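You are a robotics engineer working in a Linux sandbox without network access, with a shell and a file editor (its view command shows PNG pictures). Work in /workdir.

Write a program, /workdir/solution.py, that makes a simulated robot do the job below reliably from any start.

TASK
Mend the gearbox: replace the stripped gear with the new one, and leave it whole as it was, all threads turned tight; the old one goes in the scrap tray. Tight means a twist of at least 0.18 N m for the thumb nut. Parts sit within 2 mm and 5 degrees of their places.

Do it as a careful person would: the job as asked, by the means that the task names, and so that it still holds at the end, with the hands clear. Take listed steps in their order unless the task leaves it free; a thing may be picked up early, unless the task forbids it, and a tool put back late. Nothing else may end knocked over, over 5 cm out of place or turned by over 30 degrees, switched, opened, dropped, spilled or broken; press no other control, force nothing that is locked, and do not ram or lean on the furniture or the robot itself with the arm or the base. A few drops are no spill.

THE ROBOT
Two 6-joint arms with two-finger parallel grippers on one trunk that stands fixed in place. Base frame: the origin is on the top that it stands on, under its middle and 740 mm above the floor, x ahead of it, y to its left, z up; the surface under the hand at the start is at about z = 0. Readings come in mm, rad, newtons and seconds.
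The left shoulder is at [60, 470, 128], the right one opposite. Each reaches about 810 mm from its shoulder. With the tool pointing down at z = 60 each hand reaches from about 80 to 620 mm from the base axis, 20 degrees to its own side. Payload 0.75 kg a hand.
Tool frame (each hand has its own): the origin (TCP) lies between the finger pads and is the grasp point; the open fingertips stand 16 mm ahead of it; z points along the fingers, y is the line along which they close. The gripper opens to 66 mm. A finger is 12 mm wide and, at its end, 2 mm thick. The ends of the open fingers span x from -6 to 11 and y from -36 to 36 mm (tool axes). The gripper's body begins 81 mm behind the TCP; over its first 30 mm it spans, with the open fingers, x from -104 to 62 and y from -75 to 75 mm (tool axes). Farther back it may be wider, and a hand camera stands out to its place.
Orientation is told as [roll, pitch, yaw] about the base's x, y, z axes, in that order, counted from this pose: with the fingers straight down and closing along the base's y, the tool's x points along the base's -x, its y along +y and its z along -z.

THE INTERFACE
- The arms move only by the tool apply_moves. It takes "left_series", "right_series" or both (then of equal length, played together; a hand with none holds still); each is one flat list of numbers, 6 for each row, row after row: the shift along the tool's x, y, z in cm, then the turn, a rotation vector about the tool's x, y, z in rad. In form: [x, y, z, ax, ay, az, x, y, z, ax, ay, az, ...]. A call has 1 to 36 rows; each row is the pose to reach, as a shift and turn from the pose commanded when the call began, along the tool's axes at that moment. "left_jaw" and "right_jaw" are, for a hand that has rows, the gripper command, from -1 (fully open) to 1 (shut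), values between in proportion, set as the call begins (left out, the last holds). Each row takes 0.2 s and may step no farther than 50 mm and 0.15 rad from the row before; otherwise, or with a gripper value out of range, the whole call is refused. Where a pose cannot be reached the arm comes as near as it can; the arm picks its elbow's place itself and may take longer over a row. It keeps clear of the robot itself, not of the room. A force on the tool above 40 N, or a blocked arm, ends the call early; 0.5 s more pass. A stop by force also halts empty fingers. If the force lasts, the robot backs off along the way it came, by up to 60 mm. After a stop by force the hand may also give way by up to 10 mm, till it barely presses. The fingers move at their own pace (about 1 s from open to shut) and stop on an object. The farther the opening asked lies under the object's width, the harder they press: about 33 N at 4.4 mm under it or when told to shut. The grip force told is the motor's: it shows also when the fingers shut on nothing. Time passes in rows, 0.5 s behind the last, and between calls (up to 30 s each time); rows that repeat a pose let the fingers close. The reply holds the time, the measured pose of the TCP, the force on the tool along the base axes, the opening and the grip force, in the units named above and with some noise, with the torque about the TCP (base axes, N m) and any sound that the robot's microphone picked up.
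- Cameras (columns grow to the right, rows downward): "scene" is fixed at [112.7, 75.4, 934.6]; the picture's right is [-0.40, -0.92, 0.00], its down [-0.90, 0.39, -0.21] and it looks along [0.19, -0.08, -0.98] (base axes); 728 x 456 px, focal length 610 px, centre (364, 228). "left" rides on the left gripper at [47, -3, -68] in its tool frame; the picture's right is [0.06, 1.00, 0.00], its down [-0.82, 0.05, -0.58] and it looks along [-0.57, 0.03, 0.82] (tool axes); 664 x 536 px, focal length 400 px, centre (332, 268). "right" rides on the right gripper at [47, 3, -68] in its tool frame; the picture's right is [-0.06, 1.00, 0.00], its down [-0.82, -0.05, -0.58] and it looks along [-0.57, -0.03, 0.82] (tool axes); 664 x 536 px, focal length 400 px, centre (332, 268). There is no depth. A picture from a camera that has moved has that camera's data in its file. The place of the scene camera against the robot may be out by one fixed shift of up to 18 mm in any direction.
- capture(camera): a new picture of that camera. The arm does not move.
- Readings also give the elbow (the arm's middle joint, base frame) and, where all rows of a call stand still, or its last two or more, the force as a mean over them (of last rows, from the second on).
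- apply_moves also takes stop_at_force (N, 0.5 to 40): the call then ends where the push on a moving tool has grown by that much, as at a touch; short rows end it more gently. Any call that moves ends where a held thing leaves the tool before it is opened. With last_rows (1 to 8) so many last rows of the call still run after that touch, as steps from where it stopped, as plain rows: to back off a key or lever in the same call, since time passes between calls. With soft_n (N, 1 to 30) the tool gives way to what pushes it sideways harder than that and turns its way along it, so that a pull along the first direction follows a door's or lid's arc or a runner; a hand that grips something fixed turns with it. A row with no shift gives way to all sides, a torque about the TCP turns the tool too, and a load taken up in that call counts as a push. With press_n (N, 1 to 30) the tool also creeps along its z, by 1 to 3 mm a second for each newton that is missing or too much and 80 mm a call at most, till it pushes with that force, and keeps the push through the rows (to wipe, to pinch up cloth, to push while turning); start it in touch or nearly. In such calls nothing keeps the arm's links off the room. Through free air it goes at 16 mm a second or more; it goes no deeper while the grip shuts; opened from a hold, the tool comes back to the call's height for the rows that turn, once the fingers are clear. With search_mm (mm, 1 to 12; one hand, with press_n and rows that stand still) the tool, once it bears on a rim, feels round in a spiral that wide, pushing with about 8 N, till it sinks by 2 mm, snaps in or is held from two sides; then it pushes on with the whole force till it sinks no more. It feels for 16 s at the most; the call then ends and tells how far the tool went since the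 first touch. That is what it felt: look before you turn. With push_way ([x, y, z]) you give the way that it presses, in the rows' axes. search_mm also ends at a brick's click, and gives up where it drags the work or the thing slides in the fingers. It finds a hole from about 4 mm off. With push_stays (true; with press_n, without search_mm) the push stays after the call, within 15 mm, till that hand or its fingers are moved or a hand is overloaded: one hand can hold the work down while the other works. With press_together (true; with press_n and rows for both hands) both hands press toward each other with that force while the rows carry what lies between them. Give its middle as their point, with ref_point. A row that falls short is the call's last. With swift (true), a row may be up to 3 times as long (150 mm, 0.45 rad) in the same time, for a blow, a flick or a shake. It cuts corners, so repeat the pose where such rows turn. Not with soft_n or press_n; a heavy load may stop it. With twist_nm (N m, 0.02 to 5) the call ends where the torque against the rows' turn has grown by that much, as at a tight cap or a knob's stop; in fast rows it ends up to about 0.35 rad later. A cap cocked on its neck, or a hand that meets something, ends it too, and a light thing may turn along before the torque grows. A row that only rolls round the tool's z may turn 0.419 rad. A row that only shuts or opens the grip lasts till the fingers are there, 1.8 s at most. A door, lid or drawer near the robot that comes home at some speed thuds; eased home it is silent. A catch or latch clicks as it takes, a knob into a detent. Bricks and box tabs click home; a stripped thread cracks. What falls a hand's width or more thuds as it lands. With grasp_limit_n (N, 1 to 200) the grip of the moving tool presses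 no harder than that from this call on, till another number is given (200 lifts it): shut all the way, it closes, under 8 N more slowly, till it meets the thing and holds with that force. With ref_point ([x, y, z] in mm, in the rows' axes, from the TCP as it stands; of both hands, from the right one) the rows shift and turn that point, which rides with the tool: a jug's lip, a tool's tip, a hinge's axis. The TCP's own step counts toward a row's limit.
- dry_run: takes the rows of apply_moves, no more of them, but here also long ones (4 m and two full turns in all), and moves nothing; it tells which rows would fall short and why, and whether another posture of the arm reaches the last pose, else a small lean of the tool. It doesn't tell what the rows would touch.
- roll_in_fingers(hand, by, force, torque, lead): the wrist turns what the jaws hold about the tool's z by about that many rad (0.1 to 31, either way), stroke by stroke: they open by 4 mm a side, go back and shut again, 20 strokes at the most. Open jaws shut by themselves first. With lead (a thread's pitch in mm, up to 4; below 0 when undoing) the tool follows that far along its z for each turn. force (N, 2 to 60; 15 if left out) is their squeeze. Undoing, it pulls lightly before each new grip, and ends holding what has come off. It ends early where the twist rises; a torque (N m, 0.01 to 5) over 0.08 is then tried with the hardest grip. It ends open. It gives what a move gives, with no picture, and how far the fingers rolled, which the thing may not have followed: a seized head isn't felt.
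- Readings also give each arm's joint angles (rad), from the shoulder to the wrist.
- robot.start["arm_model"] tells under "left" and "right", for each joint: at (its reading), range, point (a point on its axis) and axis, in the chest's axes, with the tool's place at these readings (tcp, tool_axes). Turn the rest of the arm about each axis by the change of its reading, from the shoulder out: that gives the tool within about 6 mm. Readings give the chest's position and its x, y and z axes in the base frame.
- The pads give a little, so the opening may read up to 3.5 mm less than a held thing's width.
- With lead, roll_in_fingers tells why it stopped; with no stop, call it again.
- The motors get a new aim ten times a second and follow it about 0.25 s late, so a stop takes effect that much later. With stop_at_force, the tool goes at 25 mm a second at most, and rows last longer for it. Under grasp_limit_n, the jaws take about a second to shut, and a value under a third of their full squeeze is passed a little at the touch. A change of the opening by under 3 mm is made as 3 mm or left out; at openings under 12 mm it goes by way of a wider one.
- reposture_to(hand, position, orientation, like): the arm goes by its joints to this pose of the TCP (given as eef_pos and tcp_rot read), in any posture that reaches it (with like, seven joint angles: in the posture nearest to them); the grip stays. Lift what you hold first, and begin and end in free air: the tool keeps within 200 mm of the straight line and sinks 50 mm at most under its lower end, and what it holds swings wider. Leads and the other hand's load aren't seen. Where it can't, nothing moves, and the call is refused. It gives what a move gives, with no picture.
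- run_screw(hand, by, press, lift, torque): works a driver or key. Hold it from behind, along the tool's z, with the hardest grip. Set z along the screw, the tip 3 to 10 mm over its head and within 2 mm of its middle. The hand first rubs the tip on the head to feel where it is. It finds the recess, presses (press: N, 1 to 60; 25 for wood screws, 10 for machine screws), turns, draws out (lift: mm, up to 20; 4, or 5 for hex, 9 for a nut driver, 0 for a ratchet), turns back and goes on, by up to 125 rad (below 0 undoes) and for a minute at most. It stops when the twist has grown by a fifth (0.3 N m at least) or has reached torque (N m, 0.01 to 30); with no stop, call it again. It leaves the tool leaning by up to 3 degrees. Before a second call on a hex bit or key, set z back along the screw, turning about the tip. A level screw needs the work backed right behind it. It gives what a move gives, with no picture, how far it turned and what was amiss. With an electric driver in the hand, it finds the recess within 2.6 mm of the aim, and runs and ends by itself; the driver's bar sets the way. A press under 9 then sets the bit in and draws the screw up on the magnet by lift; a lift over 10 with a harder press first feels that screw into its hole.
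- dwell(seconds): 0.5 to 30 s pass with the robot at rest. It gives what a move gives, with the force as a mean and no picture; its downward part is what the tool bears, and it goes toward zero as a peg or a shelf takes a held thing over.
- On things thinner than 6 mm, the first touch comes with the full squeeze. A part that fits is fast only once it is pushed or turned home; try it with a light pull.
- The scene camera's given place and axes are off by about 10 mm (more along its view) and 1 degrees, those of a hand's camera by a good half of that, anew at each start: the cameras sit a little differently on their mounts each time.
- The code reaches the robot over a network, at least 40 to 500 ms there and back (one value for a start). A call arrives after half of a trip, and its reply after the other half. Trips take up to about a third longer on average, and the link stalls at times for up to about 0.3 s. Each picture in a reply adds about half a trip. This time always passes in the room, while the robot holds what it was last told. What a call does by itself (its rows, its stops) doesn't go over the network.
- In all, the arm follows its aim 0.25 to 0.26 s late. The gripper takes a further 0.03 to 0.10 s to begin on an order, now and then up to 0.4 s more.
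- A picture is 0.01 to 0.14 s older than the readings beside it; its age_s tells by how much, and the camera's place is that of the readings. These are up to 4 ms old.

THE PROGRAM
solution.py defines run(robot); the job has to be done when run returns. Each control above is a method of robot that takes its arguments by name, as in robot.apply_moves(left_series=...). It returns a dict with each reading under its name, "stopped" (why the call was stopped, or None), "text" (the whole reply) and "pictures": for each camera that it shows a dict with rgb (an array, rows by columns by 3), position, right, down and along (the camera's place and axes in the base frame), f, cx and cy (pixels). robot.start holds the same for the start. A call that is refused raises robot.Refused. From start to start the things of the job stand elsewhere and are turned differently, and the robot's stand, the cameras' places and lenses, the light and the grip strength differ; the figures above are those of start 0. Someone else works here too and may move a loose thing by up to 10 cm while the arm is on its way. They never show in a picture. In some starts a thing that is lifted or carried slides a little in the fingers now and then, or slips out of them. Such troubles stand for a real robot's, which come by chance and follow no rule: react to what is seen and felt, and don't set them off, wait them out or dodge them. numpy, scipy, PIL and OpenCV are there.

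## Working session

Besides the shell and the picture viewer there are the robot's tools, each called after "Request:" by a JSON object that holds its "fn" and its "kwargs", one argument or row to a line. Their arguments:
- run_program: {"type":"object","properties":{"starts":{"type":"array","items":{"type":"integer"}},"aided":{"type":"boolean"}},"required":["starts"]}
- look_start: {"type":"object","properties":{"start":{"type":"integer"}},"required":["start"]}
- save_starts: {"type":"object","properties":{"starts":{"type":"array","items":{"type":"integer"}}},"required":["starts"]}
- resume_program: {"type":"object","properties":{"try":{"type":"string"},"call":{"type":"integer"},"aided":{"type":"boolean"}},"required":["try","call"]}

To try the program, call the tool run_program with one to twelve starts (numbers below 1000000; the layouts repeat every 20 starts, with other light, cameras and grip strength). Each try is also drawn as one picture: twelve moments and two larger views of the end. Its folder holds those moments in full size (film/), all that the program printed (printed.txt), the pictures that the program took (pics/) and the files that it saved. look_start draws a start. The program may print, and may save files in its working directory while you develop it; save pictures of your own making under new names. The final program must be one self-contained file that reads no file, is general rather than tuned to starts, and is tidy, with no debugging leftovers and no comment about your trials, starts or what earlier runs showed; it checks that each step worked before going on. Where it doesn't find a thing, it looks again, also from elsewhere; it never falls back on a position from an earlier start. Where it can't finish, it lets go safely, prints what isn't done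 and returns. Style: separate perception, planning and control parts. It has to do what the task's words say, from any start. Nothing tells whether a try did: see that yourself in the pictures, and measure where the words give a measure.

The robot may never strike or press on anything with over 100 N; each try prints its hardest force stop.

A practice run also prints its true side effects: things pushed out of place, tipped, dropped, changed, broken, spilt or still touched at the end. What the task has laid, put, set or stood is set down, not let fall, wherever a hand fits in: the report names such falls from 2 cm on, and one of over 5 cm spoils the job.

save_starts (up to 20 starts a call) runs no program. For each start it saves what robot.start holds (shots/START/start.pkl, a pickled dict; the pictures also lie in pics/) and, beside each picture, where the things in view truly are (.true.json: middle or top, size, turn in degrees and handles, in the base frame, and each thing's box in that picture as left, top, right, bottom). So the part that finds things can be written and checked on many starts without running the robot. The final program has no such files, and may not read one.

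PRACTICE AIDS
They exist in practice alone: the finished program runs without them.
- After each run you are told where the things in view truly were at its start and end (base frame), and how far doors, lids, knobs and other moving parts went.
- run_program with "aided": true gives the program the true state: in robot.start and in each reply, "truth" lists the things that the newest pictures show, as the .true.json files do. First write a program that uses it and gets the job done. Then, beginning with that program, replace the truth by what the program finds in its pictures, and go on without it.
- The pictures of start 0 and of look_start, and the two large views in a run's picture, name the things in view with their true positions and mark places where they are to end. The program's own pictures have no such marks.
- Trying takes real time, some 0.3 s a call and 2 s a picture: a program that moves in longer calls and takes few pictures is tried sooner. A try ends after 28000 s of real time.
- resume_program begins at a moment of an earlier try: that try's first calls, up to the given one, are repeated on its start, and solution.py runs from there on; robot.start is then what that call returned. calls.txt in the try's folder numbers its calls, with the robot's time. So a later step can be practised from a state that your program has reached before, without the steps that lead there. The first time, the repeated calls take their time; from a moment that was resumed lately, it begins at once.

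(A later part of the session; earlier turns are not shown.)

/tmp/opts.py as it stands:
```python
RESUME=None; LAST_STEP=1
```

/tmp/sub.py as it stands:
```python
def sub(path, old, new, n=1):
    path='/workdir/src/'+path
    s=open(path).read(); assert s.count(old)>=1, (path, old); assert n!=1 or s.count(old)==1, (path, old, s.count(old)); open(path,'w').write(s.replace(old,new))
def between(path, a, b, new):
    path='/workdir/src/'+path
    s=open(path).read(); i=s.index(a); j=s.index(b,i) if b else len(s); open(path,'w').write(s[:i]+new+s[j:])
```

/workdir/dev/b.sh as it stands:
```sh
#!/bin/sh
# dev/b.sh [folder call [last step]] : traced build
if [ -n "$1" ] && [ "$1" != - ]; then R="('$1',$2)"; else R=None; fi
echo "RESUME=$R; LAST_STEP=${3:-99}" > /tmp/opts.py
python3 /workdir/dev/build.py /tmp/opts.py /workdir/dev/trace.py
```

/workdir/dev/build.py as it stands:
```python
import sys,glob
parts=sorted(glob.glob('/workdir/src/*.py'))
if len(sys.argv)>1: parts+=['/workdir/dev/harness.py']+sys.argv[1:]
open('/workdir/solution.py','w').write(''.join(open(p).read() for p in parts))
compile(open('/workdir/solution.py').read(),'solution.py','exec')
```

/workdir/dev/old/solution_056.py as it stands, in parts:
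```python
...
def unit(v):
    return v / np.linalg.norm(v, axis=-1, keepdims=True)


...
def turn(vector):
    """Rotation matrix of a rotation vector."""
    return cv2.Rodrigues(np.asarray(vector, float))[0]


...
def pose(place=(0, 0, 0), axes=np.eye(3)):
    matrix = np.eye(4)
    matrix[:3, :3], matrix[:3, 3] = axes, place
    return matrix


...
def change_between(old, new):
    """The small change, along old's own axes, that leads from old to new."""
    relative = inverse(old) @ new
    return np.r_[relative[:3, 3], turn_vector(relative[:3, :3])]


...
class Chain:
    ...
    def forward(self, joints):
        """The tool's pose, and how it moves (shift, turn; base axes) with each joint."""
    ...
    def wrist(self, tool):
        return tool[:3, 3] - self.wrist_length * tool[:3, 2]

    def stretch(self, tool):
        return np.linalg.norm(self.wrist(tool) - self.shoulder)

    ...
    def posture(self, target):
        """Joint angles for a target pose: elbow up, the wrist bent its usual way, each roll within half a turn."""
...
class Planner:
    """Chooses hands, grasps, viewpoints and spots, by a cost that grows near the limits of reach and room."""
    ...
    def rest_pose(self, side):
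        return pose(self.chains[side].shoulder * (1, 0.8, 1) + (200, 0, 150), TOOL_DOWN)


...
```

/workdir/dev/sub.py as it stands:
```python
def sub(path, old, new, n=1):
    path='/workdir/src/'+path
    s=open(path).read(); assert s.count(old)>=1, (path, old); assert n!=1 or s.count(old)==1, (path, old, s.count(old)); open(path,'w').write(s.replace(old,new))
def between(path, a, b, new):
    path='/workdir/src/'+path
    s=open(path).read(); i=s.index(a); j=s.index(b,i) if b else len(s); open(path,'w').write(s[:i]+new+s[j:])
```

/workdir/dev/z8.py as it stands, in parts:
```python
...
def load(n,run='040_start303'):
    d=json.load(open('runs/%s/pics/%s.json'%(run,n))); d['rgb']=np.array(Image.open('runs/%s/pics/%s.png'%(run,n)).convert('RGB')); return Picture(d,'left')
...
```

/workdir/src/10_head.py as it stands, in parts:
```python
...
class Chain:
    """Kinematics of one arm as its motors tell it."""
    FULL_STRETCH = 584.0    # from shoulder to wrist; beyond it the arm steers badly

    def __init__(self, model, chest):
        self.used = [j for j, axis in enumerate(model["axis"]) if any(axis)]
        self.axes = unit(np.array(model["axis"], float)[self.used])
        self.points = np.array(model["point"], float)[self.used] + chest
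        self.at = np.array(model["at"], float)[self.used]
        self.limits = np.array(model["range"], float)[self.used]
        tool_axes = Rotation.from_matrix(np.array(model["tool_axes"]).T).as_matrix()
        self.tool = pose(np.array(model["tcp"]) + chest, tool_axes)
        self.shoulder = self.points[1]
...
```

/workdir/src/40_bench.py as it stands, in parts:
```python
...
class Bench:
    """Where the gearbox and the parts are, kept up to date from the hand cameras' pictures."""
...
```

```bash
cd /workdir; head -40 runs/058_start618/replies.txt | cut -c1-900
```

```text
#1 apply_moves {'left_series': '1 rows last [0.0, 0.0, 0.0, 0.0, 0.0, 0.0]'}
   t: 2.1 | eef_pos: [287.7, 25.5, 265.4] | tcp_rot: [0.019, 0.005, -0.005] | wrist_force: [0.2, 0.1, 1.1] | mean force: [0.6, -0.69, 1.44] | ft_torque: [-0.07, -0.03, 0.01] | gripper_width: 65.9 | grasp_force: 0.1 | joint angles: [1.1, 0.801, 0.0, 0.164, -0.003, 2.197, 1.091]
#2 reposture_to {'hand': 'left', 'position': [286.4223, 28.01265, 277.73446], 'orientation': [-0.00652, -0.0082, -0.00494], 'like': [1.09907, 0.80077, 0.0, 0.16302, -0.00439, 2.19723, 1.09058]}
   t: 3.0 | eef_pos: [287.7, 25.5, 265.4] | tcp_rot: [0.019, 0.005, -0.005] | wrist_force: [0.1, 0.7, 0.3] | ft_torque: [-0.01, 0.04, -0.02] | gripper_width: 65.9 | grasp_force: 0.1 | joint angles: [1.1, 0.799, 0.0, 0.164, -0.003, 2.197, 1.091]
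#3 apply_moves {'left_series': '36 rows last [1.48487, 17.67459, -0.42989, -2.16573, 2.26331, 0.00451]'}
   t: 7.8 | eef_pos: [301.6, 30.5, 285.7] | tcp_rot: [-0.047, -0.065, 0.007] | wrist_force: [-0.8, 0.1, 0.6] | ft_torque: [0.01, 0.03, 0.0] | gripper_width: 65.9 | grasp_force: 0.1 | joint angles: [1.082, 0.824, 0.0, 0.033, -0.044, 2.213, 1.059] | left hand out of reach, approached as far as the arm can: row 16 (row 16: the arm can't take that pose from this posture; short by 6.0 mm and 0.105 rad) | stops so far: 1 | stopped in row 17 (left hand): the arm was blocked; the commanded pose is now the measured one
#4 apply_moves {'left_series': '3 rows last [0.0, 0.0, 0.0, 0.0, 0.0, 0.0]', 'left_jaw': -1.0}
   t: 9.1 | eef_pos: [301.6, 30.5, 285.7] | tcp_rot: [-0.047, -0.065, 0.007] | wrist_force: [0.4, 0.9, -0.1] | mean force: [0.15, -0.32, 0.23] | ft_torque: [0.06, -0.01, 0.01] | gripper_width: 65.9 | grasp_force: 0.0 | joint angles: [1.082, 0.824, 0.0, 0.033, -0.044, 2.213, 1.059] | stops so far: 1
#5 reposture_to {'hand': 'left', 'position': [300.00219, 33.57105, 298.08814], 'orientation': [-0.07252, -0.07843, 0.00895], 'like': [1.08238, 0.82231, 0.0, 0.03483, -0.04374, 2.21246, 1.05948]}
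   t: 10.2 | eef_pos: [300.6, 32.0, 290.1] | tcp_rot: [-0.051, -0.066, 0.007] | wrist_force: [1.5, -3.5, 5.4] | ft_torque: [-0.03, -0.03, 0.01] | gripper_width: 65.9 | grasp_force: 0.0 | joint angles: [1.082, 0.803, 0.0, 0.058, -0.044, 2.206, 1.059] | stops so far: 1
#6 apply_moves {'left_series': '36 rows last [2.0557, 17.86327, -0.917, -2.09603, 2.29189, -0.00748]'}
   t: 14.5 | eef_pos: [309.1, 47.0, 315.3] | tcp_rot: [-0.077, -0.127, 0.026] | wrist_force: [0.2, -1.5, -2.0] | ft_torque: [-0.06, -0.01, 0.02] | gripper_width: 65.9 | grasp_force: 0.0 | joint angles: [1.07, 0.764, 0.0, 0.035, -0.096, 2.213, 1.028] | left hand out of reach, approached as far as the arm can: row 16 (row 16: the arm can't take that pose from this posture; short by 6.0 mm and 0.105 rad) | stops so far: 1
#7 apply_moves {'left_series': '3 rows last [0.0, 0.0, 0.0, 0.0, 0.0, 0.0]', 'left_jaw': -1.0}
   t: 15.8 | eef_pos: [309.1, 47.1, 315.7] | tcp_rot: [-0.078, -0.129, 0.026] | wrist_force: [0.0, -0.4, -2.0] | mean force: [0.93, -1.44, -1.5] | ft_torque: [-0.1, 0.04, 0.01] | gripper_width: 65.9 | grasp_force: 0.0 | joint angles: [1.07, 0.763, 0.0, 0.033, -0.096, 2.213, 1.028] | stops so far: 1
#8 reposture_to {'hand': 'left', 'position': [307.17956, 50.74153, 327.61511], 'orientation': [-0.1033, -0.14212, 0.0297], 'like': [1.0704, 0.76305, 0.0, 0.0341, -0.09733, 2.21377, 1.02694]}
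   t: 18.7 | eef_pos: [309.4, 47.9, 318.3] | tcp_rot: [-0.084, -0.134, 0.033] | wrist_force: [-0.9, 0.8, -0.1] | ft_torque: [-0.04, -0.04, 0.08] | gripper_width: 65.9 | grasp_force: 0.1 | joint angles: [1.07, 0.759, 0.0, 0.031, -0.101, 2.213, 1.03] | stops so far: 1
#9 apply_moves {'left_series': '36 rows last [2.2688, 17.09061, 0.07236, 2.08129, -2.35021, -0.0101]'}
   t: 23.3 | eef_pos: [313.8, 65.8, 347.6] | tcp_rot: [-0.11, -0.206, 0.063] | wrist_force: [1.5, -1.0, -2.2] | ft_torque: [-0.08, -0.04, 0.05] | gripper_width: 65.9 | grasp_force: 0.2 | joint angles: [1.068, 0.7, 0.0, 0.031, -0.171, 2.215, 1.002] | left hand out of reach, approached as far as the arm can: row 17 (row 17: joint 6 at its end (1 is at the shoulder); short by 11.0 mm and 0.14 rad) | stops so far: 1
#10 apply_moves {'left_series': '3 rows last [0.0, 0.0, 0.0, 0.0, 0.0, 0.0]', 'left_jaw': -1.0}
   t: 24.5 | eef_pos: [313.7, 65.9, 347.9] | tcp_rot: [-0.11, -0.206, 0.063] | wrist_force: [0.6, -0.5, -2.1] | mean force: [0.14, -0.26, -2.11] | ft_torque: [-0.04, 0.02, 0.03] | gripper_width: 65.9 | grasp_force: 0.1 | joint angles: [1.068, 0.7, 0.0, 0.031, -0.171, 2.215, 1.002] | stops so far: 1
#11 reposture_to {'hand': 'left', 'position': [311.48621, 70.13008, 359.19665], 'orientation': [-0.1354, -0.21807, 0.06883], 'like': [1.06758, 0.70029, 0.0, 0.03085, -0.17141, 2.21474, 1.00173]}
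   t: 27.6 | eef_pos: [316.7, 66.1, 345.3] | tcp_rot: [-0.105, -0.208, 0.073] | wrist_force: [0.8, -1.8, 1.0] | ft_torque: [-0.03, -0.04, 0.13] | gripper_width: 65.9 | grasp_force: 0.0 | joint angles: [1.065, 0.705, 0.0, 0.033, -0.176, 2.213, 1.005] | stops so far: 1
#12 apply_moves {'left_series': '36 rows last [2.43047, 17.08134, 1.46915, -1.96669, 2.33322, 0.03554]'}
   t: 32.5 | eef_pos: [320.2, 85.2, 373.7] | tcp_rot: [-0.122, -0.285, 0.108] | wrist_force: [-2.8, 1.9, -5.2] | ft_torque: [0.06, 0.04, -0.01] | gripper_width: 65.9 | grasp_force: 0.1 | joint angles: [1.066, 0.635, 0.0, 0.065, -0.264, 2.201, 0.977] | left hand out of reach, approached as far as the arm can: row 17 (row 17: joint 6 at its end (1 is at the shoulder); short by 4.0 mm and 0.07 rad) | stops so far: 2 | stopped in row 18 (left hand): the arm was blocked; the commanded pose is now the measured one
#13 apply_moves {'left_series': '3 rows last [0.0, 0.0, 0.0, 0.0, 0.0, 0.0]', 'left_jaw': -1.0}
   t: 33.7 | eef_pos: [320.2, 85.2, 373.6] | tcp_rot: [-0.12, -0.285, 0.108] | wrist_force: [-0.6, 3.3, -6.3] | mean force: [-1.85, 2.89, -5.89] | ft_torque: [0.06, 0.03, 0.0] | gripper_width: 65.9 | grasp_force: 0.1 | joint angles: [1.066, 0.634, 0.0, 0.066, -0.262, 2.199, 0.977] | stops so far: 2
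#14 reposture_to {'hand': 'left', 'position': [317.80689, 89.85365, 384.36265], 'orientation': [-0.14585, -0.29589, 0.11613], 'like': [1.06723, 0.6304, 0.0, 0.0731, -0.26302, 2.19664, 0.97656]}
   t: 34.9 | eef_pos: [319.2, 87.4, 377.8] | tcp_rot: [-0.127, -0.286, 0.114] | wrist_force: [1.4, -2.5, 4.0] | ft_torque: [-0.07, 0.0, 0.03] | gripper_width: 65.9 | grasp_force: 0.1 | joint angles: [1.066, 0.613, 0.0, 0.093, -0.262, 2.19, 0.983] | stops so far: 2
#15 apply_moves {'left_series': '36 rows last [2.88172, 16.38217, 2.24525, -1.97465, 2.37189, 0.09611]'}
   t: 36.2 | eef_pos: [319.2, 87.4, 377.8] | tcp_rot: [-0.127, -0.288, 0.115] | wrist_force: [1.4, -1.9, 4.0] | ft_torque: [-0.1, -0.02, 0.01] | gripper_width: 65.9 | grasp_force: 0.0 | joint angles: [1.066, 0.613, 0.0, 0.091, -0.262, 2.19, 0.983] | left hand out of reach, approached as far as the arm can: row 2 (row 2: joint 3, 5 at its end (1 is at the shoulder); short by 4.0 mm and 0.052 rad) | stops so far: 2
#16 apply_moves {'left_series': '3 rows last [0.0, 0.0, 0.0, 0.0, 0.0, 0.0]', 'left_jaw': -1.0}
   t: 37.5 | eef_pos: [319.2, 87.4, 377.8] | tcp_rot: [-0.127, -0.288, 0.115] | wrist_force: [1.6, -2.2, 3.9] | mean force: [1.0, -2.13, 4.34] | ft_torque: [-0.11, -0.01, 0.02] | gripper_width: 65.9 | grasp_force: 0.1 | joint angles: [1.066, 0.613, 0.0, 0.091, -0.262, 2.19, 0.983] | stops so far: 2
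#17 reposture_to {'hand': 'left', 'position': [316.78257, 92.1032, 388.49385], 'orientation': [-0.15289, -0.29868, 0.12323], 'like': [1.06741, 0.61226, 0.0, 0.09214, -0.26336, 2.18951, 0.98302]}
   t: 38.6 | eef_pos: [320.5, 85.5, 374.0] | tcp_rot: [-0.112, -0.285, 0.107] | wrist_force: [1.1, -1.6, -1.0] | ft_torque: [-0.05, -0.03, -0.08] | gripper_width: 65.9 | grasp_force: 0.0 | joint angles: [1.066, 0.59, 0.0, 0.157, -0.26, 2.161, 0.986] | stops so far: 2
#18 apply_moves {'left_series': '36 rows last [2.78151, 15.81976, 2.72696, 2.01526, -2.36695, -0.09152]'}
   t: 39.9 | eef_pos: [319.8, 86.7, 375.4] | tcp_rot: [-0.115, -0.286, 0.108] | wrist_force: [1.3, -0.8, 0.0] | ft_torque: [-0.03, 0.0, -0.07] | gripper_width: 65.9 | grasp_force: 0.0 | joint angles: [1.068, 0.59, 0.0, 0.15, -0.26, 2.166, 0.986] | left hand out of reach, approached as far as the arm can: row 2 (row 2: joint 3, 5 at its end (1 is at the shoulder); short by 10.0 mm and 0.035 rad) | stops so far: 2
#19 apply_moves {'left_series': '3 rows last [0.0, 0.0, 0.0, 0.0, 0.0, 0.0]', 'left_jaw': -1.0}
   t: 41.1 | eef_pos: [319.8, 86.8, 375.6] | tcp_rot: [-0.115, -0.286, 0.108] | wrist_force: [0.9, -1.3, -0.1] | mean force: [0.55, -0.71, 0.4] | ft_torque: [-0.06, -0.01, -0.03] | gripper_width: 65.9 | grasp_force: 0.1 | joint angles: [1.068, 0.59, 0.0, 0.15, -0.26, 2.166, 0.986] | stops so far: 2
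#20 reposture_to {'hand': 'left', 'position': [317.43026, 91.43814, 386.4157], 'orientation': [-0.14097, -0.29698, 0.11622], 'like': [1.06763, 0.59013, 0.0, 0.14783, -0.26128, 2.16705, 0.98515]}
   t: 42.2 | eef_pos: [320.2, 86.3, 375.3] | tcp_rot: [-0.115, -0.286, 0.108] | wrist_force: [1.1, 0.5, -2.4] | ft_torque: [0.01, -0.02, -0.02] | gripper_width: 65.9 | grasp_force: 0.1 | joint angles: [1.068, 0.59, 0.0, 0.152, -0.262, 2.162, 0.986] | stops so far: 2
```

```bash
cd /workdir; cat > /tmp/t1.py <<'E'
import pickle,numpy as np,importlib.util,sys
np.set_printoptions(precision=3,suppress=True,linewidth=200)
sp=importlib.util.spec_from_file_location('S',sys.argv[1]); S=importlib.util.module_from_spec(sp); sys.modules['S']=S; sp.loader.exec_module(S)
rng=np.random.default_rng(0)
for i in [0,9,11,18,618]:
    s=pickle.load(open(f'shots/{i}/start.pkl','rb'))
    b=S.Bench(s); pl=S.Planner(b)
    for side in S.SIDES:
        c=pl.chains[side]; t=pl.rest_pose(side); q=c.posture(t)
        rng=np.random.default_rng(0); bad=n=0; badw=nw=0
        for k in range(600):
            wide=k%2
            tool=S.pose((rng.uniform(120,480),rng.uniform(-420,420),rng.uniform(15,330)),S.turn(S.unit(rng.normal(size=3)*(1,1,0))*rng.uniform(0,1.9 if wide else .6))@S.turn(rng.uniform(-3.14,3.14)*S.Z)@S.TOOL_DOWN)
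            if not 230<c.stretch(tool)<584 or c.wrist(tool)[0]<70: continue
            j=c.posture(tool); e=np.abs(S.change_between(tool,c.forward(j)[0])*(1,1,1,200,200,200)).max()
            wrong=e>1 or not 0<j[2]<3.1 or abs(j[0])>2.2 or not -1.8<j[1]<1.6 or j[4]<0
            if wide: nw+=1; badw+=wrong
            else: n+=1; bad+=wrong
        print(i,side,'rest',q,'err %.1f'%np.linalg.norm(c.forward(q)[0][:3,3]-t[:3,3]),'bad',bad,'/',n,'wide',badw,'/',nw)
E
python3 /tmp/t1.py dev/old/solution_056.py; grep -n "def joints" -A14 src/30_fit.py src/40_bench.py; grep -n "chain.at\|\.at\b" src/*.py
```

```text
0 left rest [ 0.439 -0.441  1.834  0.     1.749  0.438] err 0.0 bad 0 / 117 wide 0 / 135
0 right rest [ 0.439 -0.441  1.834  0.     1.749  0.439] err 0.0 bad 0 / 162 wide 0 / 135
9 left rest [ 0.439 -0.441  1.834  0.     1.749  0.438] err 0.0 bad 0 / 117 wide 0 / 135
9 right rest [ 0.439 -0.441  1.834  0.     1.749  0.439] err 0.0 bad 0 / 161 wide 0 / 135
11 left rest [ 0.44  -0.441  1.834  0.     1.749  0.439] err 0.0 bad 0 / 117 wide 2 / 135
11 right rest [ 0.439 -0.441  1.834  0.     1.749  0.438] err 0.0 bad 0 / 161 wide 0 / 135
18 left rest [ 0.439 -0.441  1.834  0.     1.749  0.438] err 0.0 bad 0 / 117 wide 10 / 135
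18 right rest [ 0.439 -0.441  1.834  0.     1.749  0.439] err 0.0 bad 0 / 161 wide 0 / 135
618 left rest [ 0.439  1.177 -1.443 -0.001 -2.875  0.437] err 0.0 bad 117 / 117 wide 124 / 135
618 right rest [ 0.439 -0.441  1.834  0.     1.749  0.438] err 0.0 bad 0 / 161 wide 0 / 135
src/30_fit.py:299:    def joints(self, side, tool, seed=None):
src/30_fit.py-300-        """The readings at which the tool truly has this pose."""
src/30_fit.py-301-        own, chain = self.state[self.slots[side]], self.chains[side]
src/30_fit.py-302-        target = shifted(tool @ inverse(change(own[self.WOBBLE])), -own[self.FOOT])
src/30_fit.py-303-        true = chain.posture(target) if seed is None else chain.solve(target, seed + own[self.OFFSETS])
src/30_fit.py-304-        return true - own[self.OFFSETS]
src/30_fit.py-305-
src/30_fit.py-306-    def mount(self, side, state=None):
src/30_fit.py-307-        """The camera's pose in the tool frame."""
src/30_fit.py-308-        own = (self.state if state is None else state)[self.slots[side]]
src/30_fit.py-309-        return self.mounts[side] @ change(own[self.SEAT])
src/30_fit.py-310-
src/30_fit.py-311-    def camera(self, side, joints, state=None):
src/30_fit.py-312-        return self.tool(side, joints, state) @ self.mount(side, state)
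src/30_fit.py-313-
src/10_head.py:137:        self.at = np.array(model["at"], float)[self.used]
src/10_head.py:148:        for axis, point, angle in zip(self.axes, self.points, joints - self.at):
src/10_head.py:186:        seed = self.at.copy()
src/50_control.py:62:        self.joints = self.chain.at.copy()
```

```bash
cd /workdir; python3 - <<'E'
exec(open('/workdir/dev/sub.py').read())
sub('10_head.py','''    FULL_STRETCH = 584.0    # from shoulder to wrist; beyond it the arm steers badly
''','''    FULL_STRETCH = 584.0                # from shoulder to wrist; beyond it the arm steers badly
    MID_REACH = (0.0, 1.5, 0.0, 1.65)   # shoulder, elbow, forearm and wrist, with the tool pointing down
''')
sub('10_head.py','''        seed = self.at.copy()
''','''        seed = np.r_[self.at[0], self.MID_REACH, self.at[5]]
''')
E
python3 dev/build.py; sed -i 's/range(600)/range(3000)/; s/\[0,9,11,18,618\]/[0,18,618]/' /tmp/t1.py; python3 /tmp/t1.py solution.py
```

```text
0 left rest [ 0.439 -0.441  1.834  0.     1.749  0.438] err 0.0 bad 0 / 653 wide 0 / 640
0 right rest [ 0.439 -0.441  1.834  0.     1.749  0.439] err 0.0 bad 0 / 688 wide 0 / 656
18 left rest [ 0.439 -0.441  1.834  0.     1.749  0.438] err 0.0 bad 0 / 653 wide 0 / 640
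18 right rest [ 0.439 -0.441  1.834  0.     1.749  0.439] err 0.0 bad 0 / 687 wide 0 / 655
618 left rest [ 0.439 -0.441  1.834  0.     1.749  0.438] err 0.0 bad 0 / 653 wide 0 / 640
618 right rest [ 0.439 -0.441  1.834  0.     1.749  0.438] err 0.0 bad 0 / 687 wide 0 / 656
```

Request:
{"fn": "save_starts", "kwargs": {
  "starts": [1018,1038,1058,1078,1098,1118,1138,1158,1178,1198,1011,1031,1051,1071,1002,1022,1006,1026,1009,1029]
}}

```text
shots/1018: start.pkl, pics/000_scene.true.json, pics/000_right.true.json, pics/000_left.true.json
shots/1038: start.pkl, pics/000_scene.true.json, pics/000_right.true.json, pics/000_left.true.json
shots/1058: start.pkl, pics/000_scene.true.json, pics/000_right.true.json, pics/000_left.true.json
shots/1078: start.pkl, pics/000_scene.true.json, pics/000_right.true.json, pics/000_left.true.json
shots/1098: start.pkl, pics/000_scene.true.json, pics/000_right.true.json, pics/000_left.true.json
shots/1118: start.pkl, pics/000_scene.true.json, pics/000_right.true.json, pics/000_left.true.json
shots/1138: start.pkl, pics/000_scene.true.json, pics/000_right.true.json, pics/000_left.true.json
shots/1158: start.pkl, pics/000_scene.true.json, pics/000_right.true.json, pics/000_left.true.json
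shots/1178: start.pkl, pics/000_scene.true.json, pics/000_right.true.json, pics/000_left.true.json
shots/1198: start.pkl, pics/000_scene.true.json, pics/000_right.true.json, pics/000_left.true.json
shots/1011: start.pkl, pics/000_scene.true.json, pics/000_right.true.json, pics/000_left.true.json
shots/1031: start.pkl, pics/000_scene.true.json, pics/000_right.true.json, pics/000_left.true.json
shots/1051: start.pkl, pics/000_scene.true.json, pics/000_right.true.json, pics/000_left.true.json
shots/1071: start.pkl, pics/000_scene.true.json, pics/000_right.true.json, pics/000_left.true.json
shots/1002: start.pkl, pics/000_scene.true.json, pics/000_right.true.json, pics/000_left.true.json
shots/1022: start.pkl, pics/000_scene.true.json, pics/000_right.true.json, pics/000_left.true.json
shots/1006: start.pkl, pics/000_scene.true.json, pics/000_right.true.json, pics/000_left.true.json
shots/1026: start.pkl, pics/000_scene.true.json, pics/000_right.true.json, pics/000_left.true.json
shots/1009: start.pkl, pics/000_scene.true.json, pics/000_right.true.json, pics/000_left.true.json
shots/1029: start.pkl, pics/000_scene.true.json, pics/000_right.true.json, pics/000_left.true.json
```

```bash
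cd /workdir; python3 - <<'E'
import pickle,glob,numpy as np
np.set_printoptions(precision=3,suppress=True,linewidth=200)
for i in [1018, 1038, 1058, 1078, 1098, 1118, 1138, 1158, 1178, 1198, 1011, 1031, 1051, 1071, 1002, 1022, 1006, 1026, 1009, 1029]:
    s=pickle.load(open(f'shots/{i}/start.pkl','rb'))
    print(i,s['left_eef_pos'],s['left_tcp_rot'],np.array(s['left_joint angles'])[[0,1,3,4,5,6]],s['right_eef_pos'],np.array(s['right_joint angles'])[[0,1,3,4,5,6]], s['arm_model']['left']['point'][1], s['chest position'])
E
```

```text
1018 [300.3, 469.3, 316.0] [0.002, 0.017, 0.0] [ 0.005 -0.34   1.623 -0.002  1.876  0.003] [282.4, -309.1, 320.5] [ 0.627 -0.227  1.504  0.     1.881  0.621] [60.0, 470.0, 0.0] [-0.0, -0.1, 127.9]
1038 [349.3, 48.1, 232.9] [0.019, 0.014, -0.007] [0.97  0.698 0.487 0.    1.981 0.962] [384.2, -330.5, 235.9] [ 0.407 -0.009  1.555  0.     1.614  0.403] [60.0, 470.0, 0.0] [0.2, -0.0, 128.1]
1058 [286.2, 29.6, 233.2] [0.021, 0.011, -0.008] [1.096 0.571 0.716 0.002 1.88  1.087] [319.4, -334.0, 296.0] [ 0.483 -0.187  1.55   0.     1.798  0.478] [60.0, 470.0, 0.0] [0.1, -0.1, 128.1]
1078 [395.3, 468.9, 230.5] [0.0, 0.017, 0.0] [ 0.003 -0.068  1.644  0.     1.585  0.003] [399.6, -410.8, 236.3] [ 0.173 -0.037  1.588  0.     1.609  0.168] [60.0, 470.0, 0.0] [-0.0, 0.0, 128.1]
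1098 [396.4, 468.9, 305.3] [0.002, 0.021, 0.002] [ 0.005 -0.031  1.349 -0.002  1.845  0.005] [316.6, -320.1, 310.7] [ 0.529 -0.162  1.473  0.     1.847  0.525] [60.0, 470.0, 0.0] [-0.1, 0.2, 128.0]
1118 [349.7, 45.6, 232.8] [0.019, 0.014, -0.007] [0.972 0.726 0.436 0.    2.005 0.963] [381.0, -372.7, 287.7] [ 0.295 -0.049  1.429  0.     1.78   0.291] [60.0, 470.0, 0.0] [0.0, 0.2, 127.9]
1138 [350.6, 40.2, 232.7] [0.019, 0.012, -0.007] [0.977 0.806 0.279 0.    2.079 0.969] [424.2, -359.7, 235.8] [0.295 0.086 1.442 0.    1.635 0.29 ] [60.0, 470.0, 0.0] [0.1, 0.1, 128.1]
1158 [287.9, 3.8, 233.4] [0.019, 0.01, -0.009] [1.115 0.829 0.232 0.    2.103 1.107] [390.2, -391.7, 274.6] [ 0.232 -0.045  1.47   0.     1.737  0.229] [60.0, 470.0, 0.0] [-0.0, -0.0, 127.8]
1178 [349.3, 46.9, 233.2] [0.019, 0.014, -0.007] [0.97  0.71  0.463 0.    1.993 0.963] [402.7, -340.2, 235.9] [0.361 0.037 1.501 0.    1.623 0.358] [60.0, 470.0, 0.0] [0.1, -0.0, 127.9]
1198 [288.1, 4.7, 233.2] [0.021, 0.01, -0.009] [1.115 0.798 0.295 0.002 2.072 1.105] [320.3, -269.0, 284.1] [ 0.656 -0.075  1.47   0.     1.765  0.651] [60.0, 470.0, 0.0] [-0.1, -0.0, 127.9]
1011 [279.0, 73.5, 278.3] [0.019, 0.012, -0.005] [1.066 0.41  0.826 0.002 1.929 1.059] [303.9, -181.1, 262.8] [0.869 0.086 1.349 0.    1.728 0.866] [60.0, 470.0, 0.0] [-0.0, -0.0, 127.9]
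1031 [340.2, 91.4, 233.2] [0.019, 0.016, -0.005] [0.934 0.442 0.93  0.002 1.794 0.927] [330.1, -257.8, 283.3] [ 0.665 -0.024  1.417  0.     1.77   0.663] [60.0, 470.0, 0.0] [0.0, 0.0, 127.9]
1051 [279.9, 69.8, 276.3] [0.017, 0.012, -0.007] [1.066 0.424 0.81  0.002 1.929 1.061] [390.1, -270.7, 235.6] [0.543 0.103 1.417 0.002 1.642 0.541] [60.0, 470.0, 0.0] [0.2, -0.1, 128.1]
1071 [282.1, 60.5, 278.5] [0.019, 0.012, -0.007] [1.073 0.485 0.702 0.002 1.979 1.066] [395.4, -352.0, 235.8] [ 0.34   0.002  1.545 -0.002  1.618  0.337] [60.0, 470.0, 0.0] [-0.2, -0.1, 128.1]
1002 [283.1, 212.8, 286.6] [0.012, 0.012, 0.0] [ 0.855 -0.033  1.415  0.002  1.778  0.853] [345.3, -67.7, 233.3] [0.953 0.557 0.738 0.    1.871 0.946] [60.0, 470.0, 0.0] [-0.1, 0.1, 128.0]
1022 [356.3, 218.4, 235.2] [0.014, 0.016, -0.002] [0.703 0.115 1.403 0.    1.644 0.702] [331.4, -119.6, 234.2] [0.911 0.318 1.121 0.    1.726 0.904] [60.0, 470.0, 0.0] [0.1, 0.1, 128.1]
1006 [307.4, 175.2, 273.0] [0.016, 0.014, -0.003] [0.873 0.117 1.274 0.002 1.772 0.869] [343.4, -76.4, 233.5] [0.946 0.51  0.817 0.002 1.838 0.937] [60.0, 470.0, 0.0] [-0.0, -0.0, 128.0]
1026 [309.8, 170.6, 235.0] [0.016, 0.014, -0.004] [0.876 0.119 1.4   0.002 1.646 0.871] [340.5, -89.4, 233.9] [0.935 0.447 0.92  0.002 1.798 0.927] [60.0, 470.0, 0.0] [-0.1, -0.1, 128.0]
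1009 [395.5, 471.5, 254.2] [0.0, 0.019, 0.0] [-0.003 -0.063  1.559  0.     1.667 -0.005] [325.6, -363.1, 260.9] [ 0.384 -0.225  1.707 -0.002  1.679  0.379] [60.0, 470.0, 0.0] [-0.1, -0.1, 128.0]
1029 [287.9, 9.9, 233.2] [0.021, 0.01, -0.007] [1.112 0.719 0.447 0.002 1.998 1.103] [383.0, -374.8, 264.4] [ 0.288 -0.056  1.517 -0.002  1.702  0.283] [60.0, 470.0, 0.0] [0.0, 0.1, 128.0]
```

```bash
cd /workdir; dev/b.sh - 0 0; cat /tmp/opts.py
```

```text
RESUME=None; LAST_STEP=0
```

Request:
{"fn": "run_program", "kwargs": {
  "starts": [618,1158,1138,1002],
  "aided": true
}}

```text
start 618: the program ran to its end; ended at 100 s after 34 calls; force stops 0; side effects: none; picture: runs/060_start618/film.png
truly, at the start (base frame, mm): gearbox housing middle [320.0, -91.0, 58.0], turned -99.0 degrees; new gear middle [255.0, 206.0, 23.0], turned -28.0 degrees; blue gear middle [305.0, -78.0, 65.0], turned -99.0 degrees; red gear middle [299.0, -117.0, 73.0], turned -99.0 degrees; bridge bar middle [305.0, -78.0, 89.0], turned -99.0 degrees; thumb nut middle [320.0, 15.0, 100.0], turned -99.0 degrees; thumb nut middle [291.0, -171.0, 100.0], turned -99.0 degrees; stripped gear middle [312.0, -40.0, 57.0], turned -99.0 degrees; scrap top [332.0, -291.0, 14.0], turned -89.0 degrees; repair board middle [328.0, -23.0, 9.0], turned -89.0 degrees; scrap tray middle [332.0, -291.0, 23.0], turned -89.0 degrees; gearbox leaflet middle [602.0, -86.0, 133.0], turned -92.0 degrees; duster middle [375.0, -571.0, 16.0], its own corners [[297.0, -621.0, 1.0], [269.0, -544.0, 10.0], [463.0, -561.0, 1.0], [377.0, -660.0, 4.0]], 30% lying open
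truly, at the end (base frame, mm): gearbox housing middle [320.0, -91.0, 58.0], turned -99.0 degrees; new gear middle [255.0, 206.0, 23.0], turned -28.0 degrees; blue gear middle [305.0, -78.0, 65.0], turned -99.0 degrees; red gear middle [299.0, -117.0, 73.0], turned -99.0 degrees; bridge bar middle [305.0, -78.0, 89.0], turned -99.0 degrees; thumb nut middle [320.0, 15.0, 100.0], turned -99.0 degrees; thumb nut middle [291.0, -171.0, 100.0], turned -99.0 degrees; stripped gear middle [312.0, -40.0, 57.0], turned -99.0 degrees; scrap top [332.0, -291.0, 14.0], turned -89.0 degrees; orange club t-shirt middle [350.0, 463.0, 39.0], its own corners (two of the hem, then the upper outer ends) [[354.0, 544.0, 6.0], [373.0, 468.0, 5.0], [251.0, 447.0, 5.0], [423.0, 524.0, 7.0]], the middle of its top edge [297.0, 371.0, 6.0], 17% lying open; laundry tub middle [340.0, 472.0, 45.0], turned -180.0 degrees; scrap tray middle [332.0, -291.0, 23.0], turned -89.0 degrees; duster middle [375.0, -571.0, 16.0], its own corners [[297.0, -621.0, 1.0], [269.0, -544.0, 10.0], [463.0, -561.0, 1.0], [377.0, -660.0, 4.0]], 30% lying open
real 130 s

start 1158: the program ran to its end; ended at 101 s after 34 calls; force stops 0; side effects: none; picture: runs/060_start1158/film.png
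truly, at the start (base frame, mm): gearbox housing middle [320.0, -91.0, 58.0], turned -99.0 degrees; new gear middle [255.0, 206.0, 23.0], turned -28.0 degrees; blue gear middle [305.0, -78.0, 65.0], turned -99.0 degrees; red gear middle [299.0, -117.0, 73.0], turned -99.0 degrees; bridge bar middle [305.0, -78.0, 89.0], turned -99.0 degrees; thumb nut middle [320.0, 15.0, 100.0], turned -99.0 degrees; thumb nut middle [291.0, -171.0, 100.0], turned -99.0 degrees; stripped gear middle [312.0, -40.0, 57.0], turned -99.0 degrees; scrap top [332.0, -291.0, 14.0], turned -89.0 degrees; repair board middle [328.0, -23.0, 9.0], turned -89.0 degrees; scrap tray middle [332.0, -291.0, 23.0], turned -89.0 degrees; duster middle [375.0, -571.0, 16.0], its own corners [[297.0, -621.0, 1.0], [269.0, -544.0, 10.0], [463.0, -561.0, 1.0], [377.0, -660.0, 4.0]], 30% lying open; gearbox leaflet middle [602.0, -86.0, 133.0], turned -92.0 degrees
truly, at the end (base frame, mm): gearbox housing middle [320.0, -91.0, 58.0], turned -99.0 degrees; new gear middle [255.0, 206.0, 23.0], turned -28.0 degrees; blue gear middle [305.0, -78.0, 65.0], turned -99.0 degrees; red gear middle [299.0, -117.0, 73.0], turned -99.0 degrees; bridge bar middle [305.0, -78.0, 89.0], turned -99.0 degrees; thumb nut middle [320.0, 15.0, 100.0], turned -99.0 degrees; thumb nut middle [291.0, -171.0, 100.0], turned -99.0 degrees; stripped gear middle [312.0, -40.0, 57.0], turned -99.0 degrees; scrap top [332.0, -291.0, 14.0], turned -89.0 degrees; orange club t-shirt middle [350.0, 463.0, 39.0], its own corners (two of the hem, then the upper outer ends) [[354.0, 544.0, 6.0], [373.0, 468.0, 5.0], [251.0, 447.0, 5.0], [423.0, 524.0, 7.0]], the middle of its top edge [297.0, 371.0, 6.0], 17% lying open; laundry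 tub middle [340.0, 472.0, 45.0], turned -180.0 degrees; scrap tray middle [332.0, -291.0, 23.0], turned -89.0 degrees; duster middle [375.0, -571.0, 16.0], its own corners [[297.0, -621.0, 1.0], [269.0, -544.0, 10.0], [463.0, -561.0, 1.0], [377.0, -660.0, 4.0]], 30% lying open
real 131 s

start 1138: the program ran to its end; ended at 107 s after 34 calls; force stops 0; side effects: none; picture: runs/060_start1138/film.png
truly, at the start (base frame, mm): gearbox housing middle [320.0, -91.0, 58.0], turned -99.0 degrees; new gear middle [255.0, 206.0, 23.0], turned -28.0 degrees; blue gear middle [305.0, -78.0, 65.0], turned -99.0 degrees; red gear middle [299.0, -117.0, 73.0], turned -99.0 degrees; bridge bar middle [305.0, -78.0, 89.0], turned -99.0 degrees; thumb nut middle [320.0, 15.0, 100.0], turned -99.0 degrees; thumb nut middle [291.0, -171.0, 100.0], turned -99.0 degrees; stripped gear middle [312.0, -40.0, 57.0], turned -99.0 degrees; scrap top [332.0, -291.0, 14.0], turned -89.0 degrees; repair board middle [328.0, -23.0, 9.0], turned -89.0 degrees; scrap tray middle [332.0, -291.0, 23.0], turned -89.0 degrees; duster middle [374.0, -571.0, 16.0], its own corners [[296.0, -621.0, 1.0], [269.0, -545.0, 10.0], [463.0, -561.0, 1.0], [377.0, -660.0, 4.0]], 30% lying open; gearbox leaflet middle [601.0, -87.0, 133.0], turned -92.0 degrees; switch box middle [705.0, 6.0, 444.0], turned -88.0 degrees
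truly, at the end (base frame, mm): gearbox housing middle [320.0, -91.0, 58.0], turned -99.0 degrees; new gear middle [255.0, 206.0, 23.0], turned -28.0 degrees; blue gear middle [305.0, -78.0, 65.0], turned -99.0 degrees; red gear middle [299.0, -117.0, 73.0], turned -99.0 degrees; bridge bar middle [305.0, -78.0, 89.0], turned -99.0 degrees; thumb nut middle [320.0, 15.0, 100.0], turned -99.0 degrees; thumb nut middle [291.0, -171.0, 100.0], turned -99.0 degrees; stripped gear middle [312.0, -40.0, 57.0], turned -99.0 degrees; scrap top [332.0, -291.0, 14.0], turned -89.0 degrees; orange club t-shirt middle [350.0, 463.0, 39.0], its own corners (two of the hem, then the upper outer ends) [[355.0, 544.0, 6.0], [373.0, 468.0, 5.0], [252.0, 447.0, 5.0], [423.0, 524.0, 7.0]], the middle of its top edge [298.0, 371.0, 6.0], 17% lying open; laundry tub middle [340.0, 472.0, 45.0], turned 180.0 degrees; scrap tray middle [332.0, -291.0, 23.0], turned -89.0 degrees; duster middle [374.0, -571.0, 16.0], its own corners [[296.0, -621.0, 1.0], [269.0, -545.0, 10.0], [463.0, -561.0, 1.0], [377.0, -660.0, 4.0]], 30% lying open
real 136 s

start 1002: the program ran to its end; ended at 94 s after 34 calls; force stops 0; side effects: none; picture: runs/060_start1002/film.png
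truly, at the start (base frame, mm): gearbox housing middle [324.0, 82.0, 58.0], turned -96.0 degrees; new gear middle [309.0, 336.0, 20.0], turned 76.0 degrees; blue gear middle [309.0, 94.0, 65.0], turned -96.0 degrees; red gear middle [305.0, 55.0, 73.0], turned -96.0 degrees; bridge bar middle [309.0, 94.0, 89.0], turned -96.0 degrees; thumb nut middle [319.0, 187.0, 100.0], turned -96.0 degrees; thumb nut middle [299.0, 0.0, 100.0], turned -96.0 degrees; stripped gear middle [313.0, 132.0, 57.0], turned -96.0 degrees; scrap top [325.0, -168.0, 14.0], turned -90.0 degrees; scrap tray middle [325.0, -168.0, 23.0], turned -90.0 degrees; repair board middle [325.0, 100.0, 9.0], turned -90.0 degrees; gearbox leaflet middle [589.0, 150.0, 133.0], turned -89.0 degrees; duster middle [375.0, -421.0, 16.0], its own corners [[297.0, -471.0, 1.0], [269.0, -394.0, 10.0], [463.0, -411.0, 1.0], [377.0, -510.0, 4.0]], 30% lying open
truly, at the end (base frame, mm): gearbox housing middle [324.0, 82.0, 58.0], turned -96.0 degrees; new gear middle [309.0, 336.0, 20.0], turned 76.0 degrees; blue gear middle [309.0, 94.0, 65.0], turned -96.0 degrees; red gear middle [305.0, 55.0, 73.0], turned -96.0 degrees; bridge bar middle [309.0, 94.0, 89.0], turned -96.0 degrees; thumb nut middle [319.0, 187.0, 100.0], turned -96.0 degrees; thumb nut middle [299.0, 0.0, 100.0], turned -96.0 degrees; stripped gear middle [313.0, 132.0, 57.0], turned -96.0 degrees; scrap top [325.0, -168.0, 14.0], turned -90.0 degrees; duster middle [375.0, -421.0, 16.0], its own corners [[297.0, -471.0, 1.0], [269.0, -394.0, 10.0], [463.0, -411.0, 1.0], [377.0, -510.0, 4.0]], 30% lying open; scrap tray middle [325.0, -168.0, 23.0], turned -90.0 degrees; orange club t-shirt middle [350.0, 613.0, 39.0], its own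 corners (two of the hem, then the upper outer ends) [[354.0, 694.0, 6.0], [373.0, 618.0, 5.0], [251.0, 597.0, 5.0], [423.0, 674.0, 7.0]], the middle of its top edge [297.0, 521.0, 6.0], 17% lying open; laundry tub middle [340.0, 622.0, 45.0], turned -180.0 degrees; repair board middle [325.0, 100.0, 9.0], turned -90.0 degrees; gearbox leaflet middle [589.0, 150.0, 133.0], turned -89.0 degrees
real 123 s
```

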